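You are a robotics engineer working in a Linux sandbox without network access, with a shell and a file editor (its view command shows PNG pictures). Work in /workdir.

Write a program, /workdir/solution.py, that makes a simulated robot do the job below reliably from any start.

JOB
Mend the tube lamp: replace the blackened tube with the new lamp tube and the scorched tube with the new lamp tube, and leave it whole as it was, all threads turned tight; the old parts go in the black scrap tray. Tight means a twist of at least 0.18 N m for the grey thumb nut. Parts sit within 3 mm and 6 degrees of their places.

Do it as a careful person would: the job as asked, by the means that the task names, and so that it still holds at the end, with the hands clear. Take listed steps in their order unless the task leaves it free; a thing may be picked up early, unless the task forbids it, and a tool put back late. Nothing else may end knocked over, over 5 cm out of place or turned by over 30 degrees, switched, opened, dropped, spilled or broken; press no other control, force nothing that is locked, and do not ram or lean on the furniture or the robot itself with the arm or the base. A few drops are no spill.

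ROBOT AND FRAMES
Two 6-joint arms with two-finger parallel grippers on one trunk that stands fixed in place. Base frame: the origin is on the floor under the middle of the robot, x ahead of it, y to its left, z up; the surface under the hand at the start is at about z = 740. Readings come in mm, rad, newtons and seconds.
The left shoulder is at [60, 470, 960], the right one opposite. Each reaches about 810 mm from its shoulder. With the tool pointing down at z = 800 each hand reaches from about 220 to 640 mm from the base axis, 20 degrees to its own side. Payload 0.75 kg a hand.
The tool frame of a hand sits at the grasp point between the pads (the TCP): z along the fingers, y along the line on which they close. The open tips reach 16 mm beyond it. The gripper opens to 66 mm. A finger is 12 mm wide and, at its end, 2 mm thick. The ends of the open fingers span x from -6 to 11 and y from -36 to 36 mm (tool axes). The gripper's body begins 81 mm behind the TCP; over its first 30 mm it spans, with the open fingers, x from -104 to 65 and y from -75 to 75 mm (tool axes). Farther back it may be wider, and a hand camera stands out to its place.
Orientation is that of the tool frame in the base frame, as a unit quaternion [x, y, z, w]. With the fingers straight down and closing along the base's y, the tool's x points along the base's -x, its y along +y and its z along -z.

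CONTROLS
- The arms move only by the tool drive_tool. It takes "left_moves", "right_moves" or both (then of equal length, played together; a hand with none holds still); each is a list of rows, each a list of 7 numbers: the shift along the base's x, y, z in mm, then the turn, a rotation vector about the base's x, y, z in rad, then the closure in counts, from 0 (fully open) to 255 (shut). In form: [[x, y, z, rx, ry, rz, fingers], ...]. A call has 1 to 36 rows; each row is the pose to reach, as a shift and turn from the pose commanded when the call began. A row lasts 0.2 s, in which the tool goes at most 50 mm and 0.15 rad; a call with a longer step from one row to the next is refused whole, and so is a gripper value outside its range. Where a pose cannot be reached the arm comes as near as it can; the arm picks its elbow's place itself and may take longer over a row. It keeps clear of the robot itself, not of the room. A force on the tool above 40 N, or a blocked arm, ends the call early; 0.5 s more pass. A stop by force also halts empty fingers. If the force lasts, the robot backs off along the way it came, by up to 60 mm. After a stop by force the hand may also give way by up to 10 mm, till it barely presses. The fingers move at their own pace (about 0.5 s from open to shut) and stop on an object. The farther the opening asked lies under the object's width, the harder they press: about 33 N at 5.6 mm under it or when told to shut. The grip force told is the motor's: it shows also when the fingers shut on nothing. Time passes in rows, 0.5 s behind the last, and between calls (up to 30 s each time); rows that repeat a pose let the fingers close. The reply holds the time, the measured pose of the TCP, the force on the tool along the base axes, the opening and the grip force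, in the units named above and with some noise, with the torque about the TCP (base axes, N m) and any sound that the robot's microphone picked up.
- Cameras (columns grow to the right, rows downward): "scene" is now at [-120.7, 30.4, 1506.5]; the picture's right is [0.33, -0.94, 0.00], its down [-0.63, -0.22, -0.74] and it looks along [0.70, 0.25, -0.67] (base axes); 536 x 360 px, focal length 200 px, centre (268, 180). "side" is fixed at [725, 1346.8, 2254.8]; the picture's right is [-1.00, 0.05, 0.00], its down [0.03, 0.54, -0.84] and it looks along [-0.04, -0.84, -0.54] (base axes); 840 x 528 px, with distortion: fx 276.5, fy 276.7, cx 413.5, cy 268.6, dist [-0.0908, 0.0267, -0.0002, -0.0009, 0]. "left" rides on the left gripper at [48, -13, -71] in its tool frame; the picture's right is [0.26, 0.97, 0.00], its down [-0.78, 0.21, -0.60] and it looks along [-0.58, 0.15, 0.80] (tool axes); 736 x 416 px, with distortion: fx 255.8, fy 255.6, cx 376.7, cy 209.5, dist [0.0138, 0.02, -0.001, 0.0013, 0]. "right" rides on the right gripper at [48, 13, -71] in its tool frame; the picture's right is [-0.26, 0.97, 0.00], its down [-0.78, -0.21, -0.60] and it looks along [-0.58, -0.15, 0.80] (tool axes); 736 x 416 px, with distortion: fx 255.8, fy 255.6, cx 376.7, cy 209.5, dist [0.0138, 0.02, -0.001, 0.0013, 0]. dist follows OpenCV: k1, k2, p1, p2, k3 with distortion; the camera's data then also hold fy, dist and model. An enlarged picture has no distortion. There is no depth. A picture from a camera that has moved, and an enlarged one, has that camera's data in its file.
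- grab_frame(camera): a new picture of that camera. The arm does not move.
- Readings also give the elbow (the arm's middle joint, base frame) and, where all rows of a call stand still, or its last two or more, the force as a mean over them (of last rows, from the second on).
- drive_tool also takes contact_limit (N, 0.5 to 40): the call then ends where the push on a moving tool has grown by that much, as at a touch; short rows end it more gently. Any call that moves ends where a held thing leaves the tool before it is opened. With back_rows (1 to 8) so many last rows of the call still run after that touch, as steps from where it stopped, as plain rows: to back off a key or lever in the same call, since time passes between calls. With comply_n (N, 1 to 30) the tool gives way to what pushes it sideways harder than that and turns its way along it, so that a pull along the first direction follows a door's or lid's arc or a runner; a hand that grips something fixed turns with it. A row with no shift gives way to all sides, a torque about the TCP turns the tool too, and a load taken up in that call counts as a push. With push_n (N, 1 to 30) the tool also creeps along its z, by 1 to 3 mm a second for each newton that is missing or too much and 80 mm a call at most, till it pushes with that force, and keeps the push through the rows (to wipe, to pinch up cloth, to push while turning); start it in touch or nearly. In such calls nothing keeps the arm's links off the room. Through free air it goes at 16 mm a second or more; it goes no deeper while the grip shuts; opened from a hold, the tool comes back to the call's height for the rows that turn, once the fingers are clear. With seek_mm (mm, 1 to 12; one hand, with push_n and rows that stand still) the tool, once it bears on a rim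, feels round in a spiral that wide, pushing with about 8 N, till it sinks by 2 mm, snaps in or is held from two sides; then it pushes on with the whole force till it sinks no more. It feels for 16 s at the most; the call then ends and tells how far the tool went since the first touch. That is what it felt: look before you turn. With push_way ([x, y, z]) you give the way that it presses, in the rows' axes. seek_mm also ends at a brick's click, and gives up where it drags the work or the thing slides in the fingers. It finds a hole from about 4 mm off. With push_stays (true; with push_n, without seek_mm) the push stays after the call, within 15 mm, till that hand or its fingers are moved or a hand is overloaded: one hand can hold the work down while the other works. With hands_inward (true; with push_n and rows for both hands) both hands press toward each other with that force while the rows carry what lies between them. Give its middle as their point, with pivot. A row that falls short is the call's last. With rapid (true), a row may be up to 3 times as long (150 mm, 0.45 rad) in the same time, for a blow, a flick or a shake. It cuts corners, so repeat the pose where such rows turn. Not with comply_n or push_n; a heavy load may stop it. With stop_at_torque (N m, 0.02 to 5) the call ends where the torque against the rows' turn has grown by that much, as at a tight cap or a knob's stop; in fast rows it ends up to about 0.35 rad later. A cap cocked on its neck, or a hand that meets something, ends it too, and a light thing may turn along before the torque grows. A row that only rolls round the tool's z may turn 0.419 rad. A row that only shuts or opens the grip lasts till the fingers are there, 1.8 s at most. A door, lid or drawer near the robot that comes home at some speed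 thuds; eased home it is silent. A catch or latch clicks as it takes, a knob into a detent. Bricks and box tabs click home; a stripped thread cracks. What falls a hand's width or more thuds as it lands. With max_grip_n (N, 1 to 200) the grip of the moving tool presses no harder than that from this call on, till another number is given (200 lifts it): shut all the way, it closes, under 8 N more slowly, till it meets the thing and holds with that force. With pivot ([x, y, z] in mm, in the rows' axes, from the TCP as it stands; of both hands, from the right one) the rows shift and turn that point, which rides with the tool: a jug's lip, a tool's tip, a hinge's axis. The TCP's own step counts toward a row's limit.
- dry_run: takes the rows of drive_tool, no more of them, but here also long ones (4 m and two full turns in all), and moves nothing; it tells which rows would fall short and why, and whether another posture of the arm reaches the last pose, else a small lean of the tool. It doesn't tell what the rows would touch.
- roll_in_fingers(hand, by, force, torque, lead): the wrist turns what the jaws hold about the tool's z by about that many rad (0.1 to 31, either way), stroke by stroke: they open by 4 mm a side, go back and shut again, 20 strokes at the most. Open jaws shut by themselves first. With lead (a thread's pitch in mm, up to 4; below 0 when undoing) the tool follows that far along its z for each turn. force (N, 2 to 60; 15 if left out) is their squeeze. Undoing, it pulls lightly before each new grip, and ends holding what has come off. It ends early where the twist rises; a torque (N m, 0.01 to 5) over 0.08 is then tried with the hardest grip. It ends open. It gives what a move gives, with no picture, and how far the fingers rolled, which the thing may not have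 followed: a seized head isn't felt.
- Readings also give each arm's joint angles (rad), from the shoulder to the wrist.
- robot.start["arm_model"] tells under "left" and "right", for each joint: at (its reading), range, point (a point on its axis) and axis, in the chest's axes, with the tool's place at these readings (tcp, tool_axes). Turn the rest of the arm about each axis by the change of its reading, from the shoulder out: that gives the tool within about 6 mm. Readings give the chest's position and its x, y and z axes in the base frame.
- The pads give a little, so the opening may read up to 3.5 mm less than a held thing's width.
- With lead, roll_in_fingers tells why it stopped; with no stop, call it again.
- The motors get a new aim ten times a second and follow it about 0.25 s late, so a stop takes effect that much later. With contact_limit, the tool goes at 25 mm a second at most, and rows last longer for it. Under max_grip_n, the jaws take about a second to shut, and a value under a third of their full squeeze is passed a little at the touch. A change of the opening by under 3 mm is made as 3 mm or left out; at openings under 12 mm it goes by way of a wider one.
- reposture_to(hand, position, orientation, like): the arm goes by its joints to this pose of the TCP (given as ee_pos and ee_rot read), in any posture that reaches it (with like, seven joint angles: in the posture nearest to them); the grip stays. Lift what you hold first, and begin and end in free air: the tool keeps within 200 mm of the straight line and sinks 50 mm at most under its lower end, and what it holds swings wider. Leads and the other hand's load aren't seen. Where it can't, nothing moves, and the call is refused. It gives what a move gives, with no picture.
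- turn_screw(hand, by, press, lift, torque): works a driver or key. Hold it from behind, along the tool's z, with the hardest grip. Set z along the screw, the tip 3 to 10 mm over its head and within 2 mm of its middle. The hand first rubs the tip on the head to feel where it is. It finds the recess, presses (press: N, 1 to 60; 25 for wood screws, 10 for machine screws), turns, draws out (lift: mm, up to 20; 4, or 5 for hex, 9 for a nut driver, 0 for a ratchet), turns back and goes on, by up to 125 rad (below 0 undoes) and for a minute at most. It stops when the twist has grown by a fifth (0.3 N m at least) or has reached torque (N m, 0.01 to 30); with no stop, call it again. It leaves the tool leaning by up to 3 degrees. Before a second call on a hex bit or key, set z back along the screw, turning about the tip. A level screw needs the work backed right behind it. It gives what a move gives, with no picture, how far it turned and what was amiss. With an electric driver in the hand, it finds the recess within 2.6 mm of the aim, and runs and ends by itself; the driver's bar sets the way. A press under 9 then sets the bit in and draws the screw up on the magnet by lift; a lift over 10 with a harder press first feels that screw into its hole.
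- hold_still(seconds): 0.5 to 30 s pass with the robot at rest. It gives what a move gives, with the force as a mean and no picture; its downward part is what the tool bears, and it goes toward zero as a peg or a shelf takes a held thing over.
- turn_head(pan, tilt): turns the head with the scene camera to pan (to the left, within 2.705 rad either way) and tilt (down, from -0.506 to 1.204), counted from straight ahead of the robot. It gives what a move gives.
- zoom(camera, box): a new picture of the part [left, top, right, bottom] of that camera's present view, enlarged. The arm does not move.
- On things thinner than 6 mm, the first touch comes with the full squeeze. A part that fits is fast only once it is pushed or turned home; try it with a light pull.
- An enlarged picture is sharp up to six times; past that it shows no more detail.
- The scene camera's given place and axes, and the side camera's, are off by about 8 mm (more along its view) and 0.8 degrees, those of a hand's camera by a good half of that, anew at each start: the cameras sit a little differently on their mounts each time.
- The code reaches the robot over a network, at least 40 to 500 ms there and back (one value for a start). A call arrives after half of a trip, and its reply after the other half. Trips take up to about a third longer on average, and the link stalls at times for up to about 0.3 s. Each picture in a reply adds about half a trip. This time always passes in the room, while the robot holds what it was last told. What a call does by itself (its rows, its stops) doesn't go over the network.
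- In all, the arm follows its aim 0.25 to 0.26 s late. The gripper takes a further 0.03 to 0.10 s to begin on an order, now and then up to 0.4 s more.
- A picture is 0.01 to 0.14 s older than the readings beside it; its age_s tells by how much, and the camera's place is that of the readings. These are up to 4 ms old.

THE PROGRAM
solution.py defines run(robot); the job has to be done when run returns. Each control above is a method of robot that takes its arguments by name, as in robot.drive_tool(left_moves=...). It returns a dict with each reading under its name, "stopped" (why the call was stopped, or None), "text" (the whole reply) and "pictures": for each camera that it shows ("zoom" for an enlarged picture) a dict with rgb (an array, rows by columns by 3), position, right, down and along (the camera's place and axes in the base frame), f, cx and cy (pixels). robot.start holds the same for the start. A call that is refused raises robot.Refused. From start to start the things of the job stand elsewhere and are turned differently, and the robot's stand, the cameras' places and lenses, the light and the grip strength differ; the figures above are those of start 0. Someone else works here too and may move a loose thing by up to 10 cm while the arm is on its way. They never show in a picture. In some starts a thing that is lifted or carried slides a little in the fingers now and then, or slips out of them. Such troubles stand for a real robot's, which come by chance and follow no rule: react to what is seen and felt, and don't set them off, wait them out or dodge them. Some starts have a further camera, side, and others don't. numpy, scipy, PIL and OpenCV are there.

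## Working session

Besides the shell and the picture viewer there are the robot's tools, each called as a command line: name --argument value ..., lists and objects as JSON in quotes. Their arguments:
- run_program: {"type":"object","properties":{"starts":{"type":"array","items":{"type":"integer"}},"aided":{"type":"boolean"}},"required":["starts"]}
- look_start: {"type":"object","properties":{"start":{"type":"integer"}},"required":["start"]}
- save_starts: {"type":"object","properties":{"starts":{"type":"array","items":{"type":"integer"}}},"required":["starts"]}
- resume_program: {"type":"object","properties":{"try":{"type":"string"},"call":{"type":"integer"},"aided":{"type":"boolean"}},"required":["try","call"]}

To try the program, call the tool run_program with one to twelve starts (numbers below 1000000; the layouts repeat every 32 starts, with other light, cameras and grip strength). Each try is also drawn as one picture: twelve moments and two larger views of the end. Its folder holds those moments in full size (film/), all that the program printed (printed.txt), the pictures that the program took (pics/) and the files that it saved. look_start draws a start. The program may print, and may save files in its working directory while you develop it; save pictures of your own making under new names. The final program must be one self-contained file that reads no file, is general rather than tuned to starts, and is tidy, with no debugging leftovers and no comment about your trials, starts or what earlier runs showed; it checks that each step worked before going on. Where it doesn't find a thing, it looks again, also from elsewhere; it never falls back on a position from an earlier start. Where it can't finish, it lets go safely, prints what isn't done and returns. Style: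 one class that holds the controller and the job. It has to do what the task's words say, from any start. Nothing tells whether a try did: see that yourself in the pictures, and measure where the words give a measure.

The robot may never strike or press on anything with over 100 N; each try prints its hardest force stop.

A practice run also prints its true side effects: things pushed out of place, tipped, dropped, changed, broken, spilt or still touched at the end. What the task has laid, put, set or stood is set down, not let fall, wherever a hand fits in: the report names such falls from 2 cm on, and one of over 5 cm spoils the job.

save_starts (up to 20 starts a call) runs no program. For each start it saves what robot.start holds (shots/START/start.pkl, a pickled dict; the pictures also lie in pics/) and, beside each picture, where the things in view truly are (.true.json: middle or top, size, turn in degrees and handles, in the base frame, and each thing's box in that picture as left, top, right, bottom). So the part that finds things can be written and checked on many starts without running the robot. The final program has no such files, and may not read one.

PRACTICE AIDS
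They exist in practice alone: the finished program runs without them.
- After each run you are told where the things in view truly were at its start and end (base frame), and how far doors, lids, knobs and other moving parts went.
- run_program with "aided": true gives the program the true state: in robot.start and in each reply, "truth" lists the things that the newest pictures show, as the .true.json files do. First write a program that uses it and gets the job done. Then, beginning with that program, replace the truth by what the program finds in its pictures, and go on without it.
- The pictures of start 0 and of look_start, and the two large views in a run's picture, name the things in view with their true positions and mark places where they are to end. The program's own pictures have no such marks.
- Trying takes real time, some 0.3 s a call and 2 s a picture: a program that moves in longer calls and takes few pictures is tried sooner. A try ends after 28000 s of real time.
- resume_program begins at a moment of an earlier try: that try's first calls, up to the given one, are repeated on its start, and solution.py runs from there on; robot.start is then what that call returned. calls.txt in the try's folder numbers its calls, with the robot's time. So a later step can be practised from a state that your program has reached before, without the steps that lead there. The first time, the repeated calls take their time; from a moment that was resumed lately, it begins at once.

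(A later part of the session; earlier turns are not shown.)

```bash
cd /workdir && ls -la . src dev runs && cat mk.sh
```

```text
.:
total 380
drwxr-xr-x 10 agent agent   4096 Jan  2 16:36 .
drwxr-xr-x 22 root  root    4096 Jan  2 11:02 ..
drwxr-xr-x  2 agent agent   4096 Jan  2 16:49 __pycache__
drwxr-xr-x  2 agent agent   4096 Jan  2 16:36 dev
-rw-r--r--  1 agent agent   1547 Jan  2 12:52 fit.py
-rw-r--r--  1 agent agent    719 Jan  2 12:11 geo.py
-rw-r--r--  1 agent agent   1206 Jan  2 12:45 kin.py
-rw-r--r--  1 agent agent 135550 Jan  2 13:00 kin_data.pkl
-rw-r--r--  1 agent agent    981 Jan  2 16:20 lay.py
-rw-r--r--  1 agent agent  56364 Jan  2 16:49 lib.py
-rw-r--r--  1 agent agent   2312 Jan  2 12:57 mdl.py
-rwxr-xr-x  1 agent agent    352 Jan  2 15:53 mk.sh
-rw-r--r--  1 agent agent   3496 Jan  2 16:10 off.py
drwxr-xr-x  2 agent agent   4096 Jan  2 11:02 pics
-rwxr-xr-x  1 agent agent     62 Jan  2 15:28 py
-rw-r--r--  1 agent agent    535 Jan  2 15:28 rep.py
drwxr-xr-x 40 agent agent   4096 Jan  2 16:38 runs
-rw-r--r--  1 agent agent    862 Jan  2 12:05 sheet.py
drwxr-xr-x 34 agent agent   4096 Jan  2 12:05 shots
-rw-r--r--  1 agent agent  56591 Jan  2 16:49 solution.py
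drwxr-xr-x  2 agent agent   4096 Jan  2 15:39 src
drwxr-xr-x  3 agent agent   4096 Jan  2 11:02 start0
-rw-r--r--  1 agent agent    692 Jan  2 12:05 summ.py
-rw-r--r--  1 agent agent    781 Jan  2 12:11 t1.py
-rw-r--r--  1 agent agent    910 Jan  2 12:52 t2.py
-rw-r--r--  1 agent agent   3845 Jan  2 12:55 t3.py
-rw-r--r--  1 agent agent   2443 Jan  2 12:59 t4.py
-rw-r--r--  1 agent agent    470 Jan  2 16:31 t5.py
-rw-r--r--  1 agent agent   1297 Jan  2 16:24 t6.py
-rw-r--r--  1 agent agent    762 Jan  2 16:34 t7.py
-rw-r--r--  1 agent agent    966 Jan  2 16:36 t8.py
-rw-r--r--  1 agent agent   8012 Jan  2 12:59 trk.py
-rw-r--r--  1 agent agent    911 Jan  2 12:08 truth.py
drwxr-xr-x  2 agent agent   4096 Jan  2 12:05 v

dev:
total 76
drwxr-xr-x  2 agent agent 4096 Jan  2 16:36 .
drwxr-xr-x 10 agent agent 4096 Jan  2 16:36 ..
-rw-r--r--  1 agent agent 4062 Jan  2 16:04 devlib.py
-rw-r--r--  1 agent agent  826 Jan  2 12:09 e1.py
-rw-r--r--  1 agent agent 1056 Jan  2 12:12 e2.py
-rw-r--r--  1 agent agent 1088 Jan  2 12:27 e3.py
-rw-r--r--  1 agent agent 2234 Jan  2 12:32 e4.py
-rw-r--r--  1 agent agent 1895 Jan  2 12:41 e5.py
-rw-r--r--  1 agent agent 2107 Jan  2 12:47 e6.py
-rw-r--r--  1 agent agent 1661 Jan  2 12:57 e7.py
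-rw-r--r--  1 agent agent  906 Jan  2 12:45 kin_part.py
-rw-r--r--  1 agent agent 3414 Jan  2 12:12 lib0.py
-rw-r--r--  1 agent agent  946 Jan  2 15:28 x1.py
-rw-r--r--  1 agent agent  633 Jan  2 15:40 x2.py
-rw-r--r--  1 agent agent 1948 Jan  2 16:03 x3.py
-rw-r--r--  1 agent agent  889 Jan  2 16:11 x4.py
-rw-r--r--  1 agent agent 1141 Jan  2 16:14 x5.py
-rw-r--r--  1 agent agent 1271 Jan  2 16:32 x6.py
-rw-r--r--  1 agent agent  227 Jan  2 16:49 x7.py

runs:
total 160
drwxr-xr-x 40 agent agent 4096 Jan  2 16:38 .
drwxr-xr-x 10 agent agent 4096 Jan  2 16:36 ..
drwxr-xr-x  3 agent agent 4096 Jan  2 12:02 002_start1
drwxr-xr-x  4 agent agent 4096 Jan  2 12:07 004_start1
drwxr-xr-x  4 agent agent 4096 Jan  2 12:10 005_start1
drwxr-xr-x  4 agent agent 4096 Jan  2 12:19 006_start1
drwxr-xr-x  3 agent agent 4096 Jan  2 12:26 007_start1
drwxr-xr-x  4 agent agent 4096 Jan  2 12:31 008_start1
drwxr-xr-x  4 agent agent 4096 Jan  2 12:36 009_start1
drwxr-xr-x  4 agent agent 4096 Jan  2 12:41 010_start1
drwxr-xr-x  4 agent agent 4096 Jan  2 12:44 011_start1
drwxr-xr-x  4 agent agent 4096 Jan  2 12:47 012_start1
drwxr-xr-x  4 agent agent 4096 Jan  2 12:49 013_start1
drwxr-xr-x  4 agent agent 4096 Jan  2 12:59 014_start1
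drwxr-xr-x  4 agent agent 4096 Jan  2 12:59 014_start10
drwxr-xr-x  4 agent agent 4096 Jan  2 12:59 014_start13
drwxr-xr-x  4 agent agent 4096 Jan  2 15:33 015_start1
drwxr-xr-x  4 agent agent 4096 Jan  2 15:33 015_start3
drwxr-xr-x  4 agent agent 4096 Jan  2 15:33 015_start9
drwxr-xr-x  4 agent agent 4096 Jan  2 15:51 016_start1
drwxr-xr-x  4 agent agent 4096 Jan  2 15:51 016_start3
drwxr-xr-x  4 agent agent 4096 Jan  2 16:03 017_start3
drwxr-xr-x  4 agent agent 4096 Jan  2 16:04 018_start3
drwxr-xr-x  4 agent agent 4096 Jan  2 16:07 019_start3
drwxr-xr-x  4 agent agent 4096 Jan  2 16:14 020_start3
drwxr-xr-x  4 agent agent 4096 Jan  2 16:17 021_start3
drwxr-xr-x  4 agent agent 4096 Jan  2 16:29 022_start3
drwxr-xr-x  4 agent agent 4096 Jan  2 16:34 023_start3
drwxr-xr-x  4 agent agent 4096 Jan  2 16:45 024_start32
drwxr-xr-x  4 agent agent 4096 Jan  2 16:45 024_start34
drwxr-xr-x  4 agent agent 4096 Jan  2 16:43 024_start36
drwxr-xr-x  4 agent agent 4096 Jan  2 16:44 024_start37
drwxr-xr-x  4 agent agent 4096 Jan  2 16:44 024_start39
drwxr-xr-x  4 agent agent 4096 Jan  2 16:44 024_start43
drwxr-xr-x  4 agent agent 4096 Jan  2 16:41 024_start48
drwxr-xr-x  4 agent agent 4096 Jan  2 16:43 024_start52
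drwxr-xr-x  4 agent agent 4096 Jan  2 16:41 024_start54
drwxr-xr-x  4 agent agent 4096 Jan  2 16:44 024_start58
drwxr-xr-x  4 agent agent 4096 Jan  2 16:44 024_start60
drwxr-xr-x  4 agent agent 4096 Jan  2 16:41 024_start62

src:
total 68
drwxr-xr-x  2 agent agent  4096 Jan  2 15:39 .
drwxr-xr-x 10 agent agent  4096 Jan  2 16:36 ..
-rw-r--r--  1 agent agent  5205 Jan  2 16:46 a_geo.py
-rw-r--r--  1 agent agent 14506 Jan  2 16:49 b_vision.py
-rw-r--r--  1 agent agent  7664 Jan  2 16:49 c_models.py
-rw-r--r--  1 agent agent 14925 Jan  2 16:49 d_ctl.py
-rw-r--r--  1 agent agent 10002 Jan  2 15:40 e_job.py
#!/bin/bash
# usage: mk.sh dev/xN.py [state.pkl] -> solution.py with dev tail
cat src/[a-y]_*.py dev/devlib.py > lib.py; cp lib.py solution.py
if [ -n "$2" ]; then python3 -c "
import base64,zlib,sys; print('STATE=%r'%base64.b64encode(zlib.compress(open('$2','rb').read())))" >> solution.py; fi
cat $1 >> solution.py; python3 -m py_compile solution.py
```

```bash
cd /workdir && cat src/a_geo.py src/b_vision.py
```

```text
"""Mend the tube lamp. Lengths are in mm, angles in rad unless a name says degrees."""
from types import SimpleNamespace as Record

import cv2
import numpy as np
from scipy.optimize import least_squares
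from scipy.spatial.transform import Rotation

X, Y, Z = np.eye(3)
TABLE = 740.0


# ---------------------------------------------------------------- geometry

def shift(x=0.0, y=0.0, z=0.0):
    pose = np.eye(4)
    pose[:3, 3] = x, y, z
    return pose


def rotation(vector):
    pose = np.eye(4)
    pose[:3, :3] = cv2.Rodrigues(np.array(vector, float))[0]
    return pose


def turn(axis, degrees):
    return rotation(axis * np.radians(degrees))


def about(point, pose):
    """The motion `pose`, made about a point."""
    return shift(*point) @ pose @ shift(*-np.asarray(point, float))


def inverse(pose):
    result = np.eye(4)
    result[:3, :3] = pose[:3, :3].T
    result[:3, 3] = -pose[:3, :3].T @ pose[:3, 3]
    return result


def apply(pose, points):
    return np.asarray(points, float) @ pose[:3, :3].T + pose[:3, 3]


def rotvec(pose):
    return Rotation.from_matrix(pose[:3, :3]).as_rotvec()


def difference(goal, pose):
    """Shift and turn, in the common frame, that lead from pose to goal."""
    return np.r_[goal[:3, 3] - pose[:3, 3], rotvec(goal @ inverse(pose))]


def norm(vector):
    return float(np.linalg.norm(vector))


def unit(vectors):
    return vectors / (np.linalg.norm(vectors, axis=-1, keepdims=True) + 1e-12)


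def wrap(degrees):
    return (degrees + 180) % 360 - 180


def yaw_of(pose):
    return np.degrees(np.arctan2(pose[1, 0], pose[0, 0]))


def on_table(x, y, yaw):
    return shift(x, y, TABLE) @ turn(Z, yaw)


def levelled(pose):
    return shift(*pose[:3, 3]) @ turn(Z, yaw_of(pose))


def hand(point, heading, lean=0.0):
    """Tool pose, fingers down; the camera looks, and the fingers lean, toward the heading."""
    return shift(*point) @ turn(Z, heading) @ turn(Y, 180 - lean)


def pinch(point, heading, lean=0.0):
    """Tool pose with the pads' middle over a point and the lowest fingertip at its height."""
    pose = hand([0, 0, 0], heading, lean)
    pad, low = apply(pose, [3, 0, 9]), apply(pose, [[0, 0, 16], [9.6, 0, 16]])[:, 2].min()
    return shift(*(np.asarray(point) - [pad[0], pad[1], low])) @ pose


def ease(count):
    return (1 - np.cos(np.pi * np.arange(1, count + 1) / count)) / 2


# ---------------------------------------------------------------- the arms

UPPER, OFFSET, FOREARM, WRIST = 300.0, 59.7, 300.0, 199.7
JOINTS = [0, 1, 3, 4, 5, 6]
STIFFNESS = np.array([62.0, 300, 300, 60, 160, 9])
JOINT_LOW = np.array([-2.6, -1.4, 0.40, -1.9, 0.25, -2.97])
JOINT_HIGH = np.array([2.6, 1.17, 2.90, 1.9, 2.13, 2.97])


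def chain(arm, q):
    """The frames of the six joints and of the tool."""
    frames = [shift(*arm.shoulder) @ rotation(arm.sign * q[0] * Z)]
    for step, axis, angle in ((shift(), Y, q[1]), (shift(OFFSET, 0, UPPER), Y, q[2]),
                              (shift(z=FOREARM), arm.sign * Z, q[3]), (shift(), Y, q[4]),
                              (shift(), arm.sign * Z, q[5]), (shift(z=WRIST), Z, 0.0)):
        frames.append(frames[-1] @ step @ rotation(axis * angle))
    return frames


def forward(arm, q):
    return chain(arm, q)[-1]


def jacobian(arm, q):
    frames = chain(arm, q)
    roll = arm.sign * Z
    axes = [f[:3, :3] @ a for f, a in zip(frames, (roll, Y, Y, roll, Y, roll))]
    return np.array([np.r_[np.cross(a, frames[-1][:3, 3] - f[:3, 3]), a]
                     for f, a in zip(frames, axes)]).T


def solve(arm, pose):
    """Joint angles for a tool pose, or for a stack of poses; one too far away gives a straight elbow."""
    wrist = pose[..., :3, 3] - WRIST * pose[..., :3, 2] - arm.shoulder
    azimuth = np.arctan2(wrist[..., 1], wrist[..., 0])
    upper, kink = np.hypot(OFFSET, UPPER), np.arctan2(OFFSET, UPPER)
    elbow = np.arccos(np.clip(((wrist ** 2).sum(-1) - upper ** 2 - FOREARM ** 2) / (2 * upper * FOREARM), -1, 1))
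    lift = (np.arctan2(np.hypot(wrist[..., 0], wrist[..., 1]), wrist[..., 2])
            - np.arctan2(FOREARM * np.sin(elbow), upper + FOREARM * np.cos(elbow)))
    forearm = Rotation.from_euler("ZY", np.stack([azimuth, lift + elbow], -1)).as_matrix()
    m = np.moveaxis(forearm.swapaxes(-1, -2) @ pose[..., :3, :3], (-2, -1), (0, 1))
    return np.stack([arm.sign * azimuth, lift - kink, elbow + kink, arm.sign * np.arctan2(m[1, 2], m[0, 2]),
                     np.arccos(np.clip(m[2, 2], -1, 1)), arm.sign * np.arctan2(m[2, 1], -m[2, 0])], -1)


def gravity(q):
    """Levers of the arm's own weight at each joint, in m."""
    fore = np.sin(q[1] + q[2])
    grip = fore * np.cos(q[4]) + np.cos(q[1] + q[2]) * np.sin(q[4]) * np.cos(q[3])
    elbow = 0.3 * fore + 0.07 * grip
    return np.array([0, 0.3 * np.sin(q[1]) + 0.06 * np.cos(q[1]) + elbow * 0.7, elbow,
                     0.3 * fore * np.sin(q[4]) * np.sin(q[3]), 0.3 * grip, 0])


MAP_LOW, MAP_HIGH, MAP_CELL = np.array([150.0, -750.0]), np.array([900.0, 950.0]), 5.0
MAP_POINTS = np.dstack([*np.meshgrid(*(np.arange(a, b, MAP_CELL) for a, b in zip(MAP_LOW, MAP_HIGH))),
                        np.full(((MAP_HIGH - MAP_LOW) / MAP_CELL).astype(int)[::-1], TABLE)])


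# ---------------------------------------------------------------- edge models and pictures

def edge(points, along, faces, radius=0.0, kind="edge"):
    """Samples of one edge. kind: edge, seam (a dark line) or outline (of a cylinder)."""
    points = np.array(points, float)
    spread = lambda value: np.broadcast_to(np.array(value, float), points.shape)
    fill = lambda value: np.full(len(points), value)
    return dict(points=points, along=spread(along), face1=spread(faces[0]), face2=spread(faces[-1]),
                radius=fill(float(radius)), seam=fill(kind == "seam"), outline=fill(kind == "outline"),
                pitch=fill(np.linalg.norm(np.diff(points, axis=0), axis=1).mean()))


def line(start, end, faces, count, **options):
    start, end = np.array(start, float), np.array(end, float)
    steps = (np.arange(count)[:, None] + 0.5) / count
    return edge(start + steps * (end - start), unit(end - start), faces, **options)


def ring(centre, radius, count, faces=(Z,)):
    angles = np.arange(count) * 2 * np.pi / count
    radial = np.c_[np.cos(angles), np.sin(angles), 0 * angles]
    return edge(centre + radius * radial, np.cross(Z, radial), [radial if f is None else f for f in faces])


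def model(edges, solids=(), centre=(0, 0, 0)):
    fields = {key: np.concatenate([e[key] for e in edges]) for key in edges[0]}
    return Record(solids=[np.array(s, float) for s in solids], centre=np.array(centre, float), **fields)


def hidden(points, eye, solids):
    sight = eye - points
    sight[abs(sight) < 1e-6] = 1e-6
    length = np.linalg.norm(sight, axis=1)
    result = np.zeros(len(points), bool)
    for low, high in solids:
        a, b = (low + 0.7 - points) / sight, (high - 0.7 - points) / sight
        enter, leave = np.minimum(a, b).max(1), np.maximum(a, b).min(1)
        result |= (leave > np.maximum(enter, 0)) & (enter < 1) & (leave * length > 1.5)
    return result


def seen_from(shape, eye):
    """The model's edge points as they appear from an eye, and which of them show."""
    sight = unit(eye - shape.points)
    a, b = (sight * shape.face1).sum(1), (sight * shape.face2).sum(1)
    outward = unit(np.cross(sight, shape.along))
    outward *= np.where(((shape.face1 + shape.face2) * outward).sum(1) < 0, -1, 1)[:, None]
    shows = np.where(shape.radius != 0, (np.minimum(a, b) < 0.1) & (np.maximum(a, b) > -0.1),
                     np.maximum(a, b) > 0.08) | shape.outline
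    points = shape.points + outward * shape.radius[:, None]
    return points, shows & ~hidden(points, eye, shape.solids)


def make_view(picture, pose):
    image = cv2.GaussianBlur(np.ascontiguousarray(picture["rgb"], np.uint8), (0, 0), 0.8)
    return Record(pose=pose, image=image, size=np.array(image.shape[1::-1]),
                  focal=np.array([picture["f"], picture.get("fy", picture["f"])], float),
                  centre=np.array([picture["cx"], picture["cy"]]) - 0.5,
                  lens=np.array(picture.get("dist", np.zeros(5)), float),
                  blocked=np.zeros(image.shape[:2], np.uint8))


def pixels(view, points):
    local = apply(inverse(view.pose), points)
    depth = np.maximum(local[..., 2], 2.0)
    x, y, k = local[..., 0] / depth, local[..., 1] / depth, view.lens
    r = np.minimum(x * x + y * y, 4)
    scale = 1 + r * (k[0] + r * k[1])
    return np.stack([x * scale + 2 * k[2] * x * y + k[3] * (r + 2 * x * x),
                     y * scale + k[2] * (r + 2 * y * y) + 2 * k[3] * x * y], -1) * view.focal + view.centre


def in_picture(view, spots, margin=4):
    return ((spots > margin) & (spots < view.size - 1 - margin)).all(-1)


def is_clear(view, spots):
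    cells = np.clip(spots, 0, view.size - 1).astype(int)
    return in_picture(view, spots) & (view.blocked[cells[..., 1], cells[..., 0]] == 0)


def block(view, points):
    """Mark what the convex hull of the points covers in a view."""
    spots = np.clip(pixels(view, points), -20000, 20000)
    cv2.fillConvexPoly(view.blocked, cv2.convexHull(spots.astype(np.int32)), 1)


def project(view, shape, pose):
    points, shows = seen_from(shape, apply(inverse(pose), view.pose[:3, 3]))
    world = apply(pose, points)
    depth = apply(inverse(view.pose), world)[:, 2]
    spots = pixels(view, world)
    tangent = pixels(view, world + shape.along @ pose[:3, :3].T) - spots
    length = np.linalg.norm(tangent, axis=1)
    shows &= (depth > 20) & (length * depth > 0.2 * view.focal[0]) & in_picture(view, spots)
    index = np.flatnonzero(shows)
    return Record(index=index, points=points[index], spots=spots[index], seam=shape.seam[index],
                  normal=unit(tangent[index])[:, ::-1] * [-1, 1], clear=is_clear(view, spots[index]),
                  weight=np.minimum(1, length * shape.pitch / 5)[index])


def find_edges(view, samples, reach):
    """The four strongest edges across each sample: their places along its normal, and a belief in each."""
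    steps = np.arange(-reach - 2, reach + 3)
    grid = (samples.spots[:, None] + steps[:, None] * samples.normal[:, None]).astype(np.float32)
    side = (samples.normal[:, None, ::-1] * [1, -1]).astype(np.float32)
    profile = np.mean([cv2.remap(view.image, grid + k * side, None, cv2.INTER_LINEAR, borderMode=cv2.BORDER_REPLICATE)
                       for k in (-3, -1.5, 0, 1.5, 3)], axis=0, dtype=np.float32)
    blocked = cv2.remap(view.blocked, grid, None, cv2.INTER_NEAREST, borderValue=1)[:, 2:-2]
    grey = np.pad(profile.mean(2), ((0, 0), (1, 1)), "edge")
    strength = np.where(samples.seam[:, None], np.minimum(grey[:, 4:], grey[:, :-4]) - grey[:, 2:-2],
                        np.linalg.norm(profile[:, 2:] - profile[:, :-2], axis=2) / 2)
    a, b, c = strength[:, :-2], strength[:, 1:-1], strength[:, 2:]
    peaks = np.where((b >= a) & (b > c) & (b > 2) & (blocked == 0), b, 0) * samples.clear[:, None]
    places = steps[2:-2] + 0.5 * (a - c) / np.minimum(a - 2 * b + c, -1e-6)
    best = np.argsort(-peaks, axis=1)[:, :4]
    peaks = np.take_along_axis(peaks, best, 1)
    samples.found = (samples.spots * samples.normal).sum(1)[:, None] + np.take_along_axis(places, best, 1)
    samples.belief = peaks / (peaks + 5)


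def track(views, shape, guess, doubt, reaches=(14, 7, 4, 3), start=None):
    """Fit a model's pose to the edges in the views. doubt: mm and degrees along the model's axes."""
    prior = np.diag(1 / np.r_[doubt[:3], np.radians(doubt[3:])] ** 2)
    pose = guess if start is None else start
    offset = about(-shape.centre, inverse(guess) @ pose)
    x = np.r_[offset[:3, 3], rotvec(offset)]
    for reach in reaches:
        used = [(view, project(view, shape, pose)) for view in views]
        used = [(view, s) for view, s in used if s.clear.sum() > 3]
        if not used:
            return Record(pose=guess, score=0.0, share=0.0, support=0.0, used=[], spread=np.array(doubt))
        for view, s in used:
            find_edges(view, s, reach)
        for blur in np.geomspace(reach * 0.6, max(reach * 0.22, 0.7), 5):
            matrix, pull = prior.copy(), -prior @ x
            for view, s in used:
                probes = s.points + np.vstack([np.zeros(3), 0.1 * np.eye(3)])[:, None]
                across = (pixels(view, apply(pose, probes)) * s.normal).sum(2)
                slope = (across[1:] - across[0]).T / 0.1
                s.rows = np.c_[slope, np.cross(s.points - shape.centre, slope)]
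                s.miss = s.found - across[0][:, None]
                match = s.belief * np.exp(-0.5 * (s.miss / blur) ** 2)
                s.match = match / (match.sum(1)[:, None] + 0.15)
                weight = 0.3 * s.weight / blur ** 2
                matrix += s.rows.T @ (s.rows * (weight * s.match.sum(1))[:, None])
                pull += s.rows.T @ (weight * (s.match * s.miss).sum(1))
            x = x + np.linalg.solve(matrix, pull)
            pose = guess @ about(shape.centre, shift(*x[:3]) @ rotation(x[3:]))
    weight = np.concatenate([s.weight * s.clear for _, s in used])
    match = np.concatenate([s.match.max(1) for _, s in used])
    support = weight @ (match > 0.5)
    return Record(pose=pose, score=weight @ (1.5 * match - 0.5) - 0.5 * x @ prior @ x, used=used,
                  share=support / weight.sum(), support=support,
                  spread=np.sqrt(np.diag(np.linalg.inv(matrix))) * [1, 1, 1, 57.3, 57.3, 57.3])


def edge_maps(image, blocked, blur):
    """For eight directions, how much of an edge with that normal lies near each pixel."""
    gx, gy = cv2.Sobel(image, cv2.CV_32F, 1, 0) / 8, cv2.Sobel(image, cv2.CV_32F, 0, 1) / 8
    total = np.sqrt((gx ** 2 + gy ** 2).sum(2))
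    maps = []
    for angle in np.arange(8) * np.pi / 8:
        part = np.linalg.norm(gx * np.float32(np.cos(angle)) + gy * np.float32(np.sin(angle)), axis=2)
        part = np.where((part > 0.93 * total) & (blocked == 0), part / (part + 6), 0).astype(np.float32)
        maps.append(cv2.GaussianBlur(cv2.dilate(part, np.ones((3, 3))), (0, 0), blur))
    return np.array(maps)


def direction_bins(normals):
    return np.round(np.arctan2(normals[:, 1], normals[:, 0]) / np.pi * 8).astype(int) % 8


def peaks_of(score, count, apart=9):
    rows, columns = np.nonzero(score == cv2.dilate(score, np.ones((apart, apart))))
    order = np.argsort(-score[rows, columns])[:count]
    return list(zip(rows[order], columns[order]))


def locate(view, shape, guess, doubt, reach=30, swing=False):
    """Like track, but first slides the model over the picture by up to `reach` pixels.

    With swing, the camera's own turn is in doubt as well as the thing's place."""
    maps = np.pad(edge_maps(view.image, view.blocked, 2), ((0, 0), (reach, reach), (reach, reach)))
    eye, centre = view.pose[:3, 3], apply(guess, shape.centre)
    sight, leeway = unit(centre - eye), guess[:3, :3] * doubt[:3]
    slope = (pixels(view, centre + 0.01 * leeway.T) - pixels(view, centre)).T / 0.01
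    gain = leeway @ np.linalg.pinv(slope)
    depth_step = sight * min(10, 1 / norm(np.linalg.solve(leeway, sight)))
    starts = []
    for nearer in (0, -1, 1):
        for spin in (0, -doubt[5], doubt[5]):
            base = shift(*nearer * depth_step) @ guess @ about(shape.centre, turn(Z, spin))
            s = project(view, shape, base)
            score = np.zeros((2 * reach + 1, 2 * reach + 1), np.float32)
            for (u, v), k, weight in zip(s.spots.astype(int) + reach, direction_bins(s.normal), s.weight):
                score += weight * maps[k, v - reach:v + reach + 1, u - reach:u + reach + 1]
            for v, u in peaks_of(score, 3):
                slide = gain @ [u - reach, v - reach]
                starts.append((score[v, u], shift(*slide) @ base))
                if swing:
                    starts.append((score[v, u], about(eye, rotation(np.cross(sight, unit(centre + slide - eye)))) @ base))
    starts = [guess] + [pose for _, pose in sorted(starts, key=lambda start: -start[0])[:16 if swing else 8]]
    best = max((track([view], shape, guess, doubt, (8, 4, 3), start) for start in starts), key=lambda fit: fit.score)
    return max(best, track([view], shape, guess, doubt, start=best.pose), key=lambda fit: fit.score)


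def top_view(view, height, low, high, cell):
    """The view laid on a level plane: the picture, and where it shows nothing."""
    xs, ys = np.meshgrid(np.arange(low[0], high[0], cell), np.arange(low[1], high[1], cell))
    points = np.dstack([xs, ys, np.full(xs.shape, height)])
    spots = pixels(view, points)
    steep = unit(view.pose[:3, 3] - points)[..., 2] > 0.5
    shown = is_clear(view, spots) & steep & (apply(inverse(view.pose), points)[..., 2] > 20)
    return cv2.remap(view.image, spots.astype(np.float32), None, cv2.INTER_LINEAR), (~shown).astype(np.uint8)


def search(view, shape, low, high, yaws, cell=2.0, count=4, blur=1.5):
    """Places where a model might stand on the table, from a view laid on the plane of its top."""
    level = shape.centre[2]
    points, shows = seen_from(shape, shape.centre + 2000 * Z)
    shows &= (abs(points[:, 2] - level) < 10) & (abs(shape.along[:, 2]) < 0.5)
    margin = int(np.linalg.norm(points[shows, :2], axis=1).max() / cell) + 2
    image, blind = top_view(view, TABLE + level, np.array(low) - margin * cell, np.array(high) + margin * cell, cell)
    blind = cv2.dilate(blind, np.ones((3, 3)))
    maps = np.where(blind, np.float32(0.08), edge_maps(image, blind, blur))
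    height, width = np.array(blind.shape) - 2 * margin
    scores = np.zeros((len(yaws), height, width), np.float32)
    for score, yaw in zip(scores, yaws):
        spots = np.round(apply(turn(Z, yaw), points[shows])[:, :2] / cell).astype(int) + margin
        bins = direction_bins(apply(turn(Z, yaw + 90), shape.along[shows]))
        for (u, v), k, pitch in zip(spots, bins, shape.pitch[shows]):
            score += np.float32(pitch) * maps[k, v:v + height, u:u + width]
    return [on_table(low[0] + u * cell, low[1] + v * cell, yaws[scores[:, v, u].argmax()])
            for v, u in peaks_of(scores.max(0), count, 5)]


def corners(low, high):
    return np.array([[x, y, z] for x in (low[0], high[0]) for y in (low[1], high[1]) for z in (low[2], high[2])], float)


def tint(colours):
    """Redness and yellowness, whatever the brightness."""
    return -np.diff(np.log(np.asarray(colours) + 8.0), axis=-1)


def bare_table(views, lamp):
    """The map's cells in which one camera's views show the colour that the table has beside the lamp."""
    rear = apply(lamp, [[s * 115, y, FLANGE] for s in SIDES for y in (105, 120, 135)])
    white = np.median(tint(np.concatenate([sample(view, rear) for view in views])), axis=0)
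    tints, shown = [], []
    for view in views:
        view = Record(**{**vars(view), "blocked": view.blocked.copy()})
        block(view, apply(lamp, corners(*LAMP_BOX)))
        image, blind = top_view(view, TABLE, MAP_LOW, MAP_HIGH, MAP_CELL)
        tints.append(tint(image) - white)
        shown.append((blind == 0) & (image.mean(2) > 45))
    tints, shown = np.array(tints), np.array(shown)
    beside = np.linalg.norm(MAP_POINTS - lamp[:3, 3], axis=2) < 250
    wood = np.median(tints[shown & beside & (MAP_POINTS[..., 0] > 300)], axis=0)
    along, aside = tints @ wood / (wood @ wood), tints @ [wood[1], -wood[0]] / (wood @ wood)
    return (shown & (along > 0.65) & (abs(aside) < 0.35 * along)).sum(0), shown.sum(0), along, shown


def sample(view, points):
    spots = pixels(view, points)
    cells = spots[is_clear(view, spots)].round().astype(int)
    return view.image[cells[:, 1], cells[:, 0]]
```

```bash
cd /workdir && cat src/c_models.py
```

```text
# ---------------------------------------------------------------- the things

SIDES = (-1, 1)
STUD_X, FLANGE, STUD_TOP = 122.0, 108.0, 119.0
NUT_RADIUS, NUT_HEIGHT = 12.6, 14.0
LAMP_BOX = (-135, -87, 0), (135, 153, 118)
P = dict(hw=132.3, hd=83.7, fx=110.0, arch=7.6, lip=89.0, hx=39.5, hy=9.1, hz=134.0, hr=4.0, rz=108.3, ry=149.1, rx=130.6,
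         lx=100.2, l0=96.2, l1=141.2, wo=132.0, wi=113.6, wf=84.0, wz=87.7, bi=76.7, bz=88.5, li=108.0, lz=84.0,
         bw=16.0, bh=10.0, bl=24.0, br=3.0, gx=7.2, gr=6.0, gl=140.0, pw=6.6, ph=5.4, pl=13.0, tz=66.0, ty=85.0, t1=25.0, t2=75.0,
         fw=112.8, fd=74.6, fz=85.6, fhx=25.0, fhy=4.0, fhz=100.0, sw=105.0, sz=58.0, holer=3.2, nr=12.6, nh=3.3)


def finger_model(width):
    edges = []
    for s in SIDES:
        inner = width / 2
        edges += [line([-1.4, s * (inner + 0.4), 12], [-21.6, s * (inner + 5.9), -44], [Z], 30, kind="outline"),
                  line([10, s * (inner + 2.8), 14.2], [16.4, s * (inner + 16), -17], [Z], 24, kind="outline"),
                  line([1.4, s * inner, 15.95], [8.2, s * inner, 15.95], [Z], 8, kind="outline")]
    return model(edges)


def finger_hulls(width):
    blade = [[-1, -0.7, 17], [10.5, -0.7, 17], [10.5, 3, 17], [17, 16, -14], [20, 22, -35], [19, 4.5, -35],
             [-29, 6, -58], [-29, 20, -58]]
    root = [[18, 5, -30], [18, 28, -30], [25, 5, -38], [25, 28, -38], [27, 6, -50], [27, 32, -50],
            [22, 7, -62], [26, 45, -64], [-29, 7, -62], [-29, 45, -62]]
    return [(np.array(hull) + width / 2 * Y) * [1, s, 1] for s in SIDES for hull in (blade, root)]


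def hood_edges(p=P):
    g = Record(**p)
    across = np.linspace(-0.97, 0.97, 40)
    edges = []
    for s in SIDES:
        edges += [line([s * g.hw, -g.hd, FLANGE], [s * g.hw, g.hd, FLANGE], [Z, s * X], 30),
                  line([s * g.hw, -g.hd, g.lip], [s * g.hw, g.hd, g.lip], [s * X], 20),
                  line([s * g.fx, -g.hd, FLANGE], [s * g.fx, g.hd, FLANGE], [Z], 24, kind="seam"),
                  line([-g.hx + 3, s * (g.hy - g.hr), g.hz - g.hr], [g.hx - 3, s * (g.hy - g.hr), g.hz - g.hr], [Z, s * Y], 14, radius=g.hr),
                  line([s * (g.hx - g.hr), -g.hy + 2, g.hz - g.hr], [s * (g.hx - g.hr), g.hy - 2, g.hz - g.hr], [Z, s * X], 4, radius=g.hr),
                  edge(np.c_[across * g.fx, 0 * across + s * g.hd, FLANGE + g.arch * (1 - across ** 2)], X, [Z, s * Y]),
                  line([-g.hw, s * g.hd, g.lip], [g.hw, s * g.hd, g.lip], [s * Y], 40)]
        edges += [line([s * g.fx, t * g.hd, FLANGE], [s * g.hw, t * g.hd, FLANGE], [Z, t * Y], 5) for t in SIDES]
    solids = [([-g.hw, -g.hd, g.lip], [g.hw, g.hd, FLANGE]), ([-g.hx, -g.hy, 110], [g.hx, g.hy, g.hz - 1]),
              ([-70, -g.hd, 100], [70, g.hd, FLANGE + 0.7 * g.arch])]
    return edges, solids


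def rear_edges(p=P):
    g = Record(**p)
    edges = [line([-g.rx + 3, g.ry - 2, g.rz - 2], [g.rx - 3, g.ry - 2, g.rz - 2], [Z, Y], 40, radius=2)]
    edges += [line([-g.lx, y, g.rz], [g.lx, y, g.rz], [Z], 30) for y in (g.l0, g.l1)]
    for s in SIDES:
        edges += [line([s * (g.rx - 2), g.hd + 3, g.rz - 2], [s * (g.rx - 2), g.ry - 3, g.rz - 2], [Z, s * X], 12, radius=2),
                  line([s * g.lx, g.l0, g.rz], [s * g.lx, g.l1, g.rz], [Z], 8)]
    return edges, [([-g.rx, g.hd - 1, 0], [g.rx, g.ry, g.rz])]


def closed_lamp(p=P):
    (hood, hood_solids), (rear, rear_solids) = hood_edges(p), rear_edges(p)
    return model(hood + rear, hood_solids + rear_solids, (0, 0, FLANGE))


def frame_edges(p=P):
    g = Record(**p)
    edges = [line([-g.wo, -g.wf, g.wz], [g.wo, -g.wf, g.wz], [Z, -Y], 40),
             line([-105, -g.bi, g.bz], [105, -g.bi, g.bz], [Z, Y], 34)]
    solids = [([-g.wo, -g.wf, 80], [g.wo, -g.bi, g.bz])]
    for s in SIDES:
        edges += [line([s * g.wo, -g.wf, g.wz], [s * g.wo, 84, g.wz], [Z, s * X], 30),
                  line([s * g.wi, -75, g.wz], [s * g.wi, 80, g.wz], [Z, -s * X], 30)]
        edges += [line([s * STUD_X, 0, g.wz + 4], [s * STUD_X, 0, STUD_TOP - 1], [face], 6, radius=3 * t, kind="outline")
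                  for t in SIDES for face in [0 * Z]]
        solids.append(np.sort([[s * g.wi, -g.wf, 0], [s * g.wo, 84, g.wz]], 0))
    return edges, solids


def box_edges(low, high, radius=0.0, pitch=3.0):
    """The twelve edges of a box, rounded by a radius."""
    middle, half = (np.array(low) + high) / 2, (np.array(high) - low) / 2 - radius
    edges = []
    for along, a, b in ((X, Y, Z), (Y, Z, X), (Z, X, Y)):
        count = max(3, int(2 * round(half @ along) / pitch))
        for s in SIDES:
            for t in SIDES:
                edges.append(line(middle + half * (s * a + t * b - along), middle + half * (s * a + t * b + along),
                                  [s * a, t * b], count, radius=radius))
    return edges


def tube_edges(p=P):
    """The tube, with the origin where its plug leaves its base and the plug along y."""
    g = Record(**p)
    base, plug = ([-g.bw, -g.bl, -g.bh], [g.bw, 0, g.bh]), ([-g.pw, 0, -g.ph], [g.pw, g.pl, g.ph])
    edges = box_edges(*base, radius=g.br, pitch=2.7) + box_edges(*plug, pitch=2.7)
    for s in SIDES:
        edges += [line([s * g.gx, -g.bl - 2, 0], [s * g.gx, 5 - g.gl, 0], [0 * Z], 24, radius=t * g.gr, kind="outline") for t in SIDES]
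        edges.append(line([s * g.gx - 3, 3 - g.gl, 0], [s * g.gx + 3, 3 - g.gl, 0], [-Y], 3, radius=3, kind="outline"))
    glass = [([s * g.gx - 4.6, 2 - g.gl, -4.6], [s * g.gx + 4.6, -g.bl, 4.6]) for s in SIDES]
    return edges, [base, plug, *glass]


def tube_model(p=P):
    return model(*tube_edges(p), (0, -12, 0))


def moved(edges, solids, offset):
    return [{**e, "points": e["points"] + offset} for e in edges], [np.array(s) + offset for s in solids]


def reflector_model(p=P):
    g = Record(**p)
    handle = [-g.fhx, -g.fhy, g.fz], [g.fhx, g.fhy, g.fhz]
    edges = box_edges(*handle)
    for s in SIDES:
        edges += [line([s * g.fw, -g.fd, g.fz], [s * g.fw, g.fd, g.fz], [Z], 30),
                  line([-g.fw, s * g.fd, g.fz], [g.fw, s * g.fd, g.fz], [Z], 44)]
    return model(edges, [handle], (0, 0, g.fz))


def open_lamp(sockets=(), p=P):
    """The lamp without its hood, with tubes in the given sockets."""
    parts = [frame_edges(p), rear_edges(p)]
    parts += [moved(*tube_edges(p), [[-p["t2"], -p["t1"], p["t1"], p["t2"]][k], p["ty"], p["tz"]]) for k in sockets]
    return model(sum((edges for edges, _ in parts), []), sum((solids for _, solids in parts), []), (0, 20, 85))


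def hood_model(p=P):
    edges, solids = hood_edges(p)
    return model(edges + [ring([s * STUD_X, 0, FLANGE], p["holer"], 10) for s in SIDES], solids, (0, 0, FLANGE))


def nut_model(p=P):
    return model([ring(NUT_HEIGHT * Z, p["nr"], 32), ring(NUT_HEIGHT * Z, p["nh"], 10)], centre=(0, 0, NUT_HEIGHT))


def tray_edges(width, length, height, insets):
    edges = []
    for across, along, a, b in ((X, Y, width, length), (Y, X, length, width)):
        for out in (-across, across):
            for inset, z, faces in [(0, height, [Z, out]), (2, 0, [out])] + [(i, height, [Z, -out]) for i in insets]:
                middle = (a - inset) * out + z * Z
                edges.append(line(middle - (b - 10) * along, middle + (b - 10) * along, faces, int(b / 3)))
    return edges


def scrap_model():
    return model(tray_edges(65, 105, 29, ()), centre=(0, 0, 29))


def stock_model(slots=SIDES):
    """The blue tray with new tubes in the given slots."""
    tubes = [moved(*tube_edges(), [s * 29, 60, 22]) for s in slots]
    return model(sum((edges for edges, _ in tubes), tray_edges(65, 100, 11.5, (3,))),
                 sum((solids for _, solids in tubes), []), (0, 0, 20))
```

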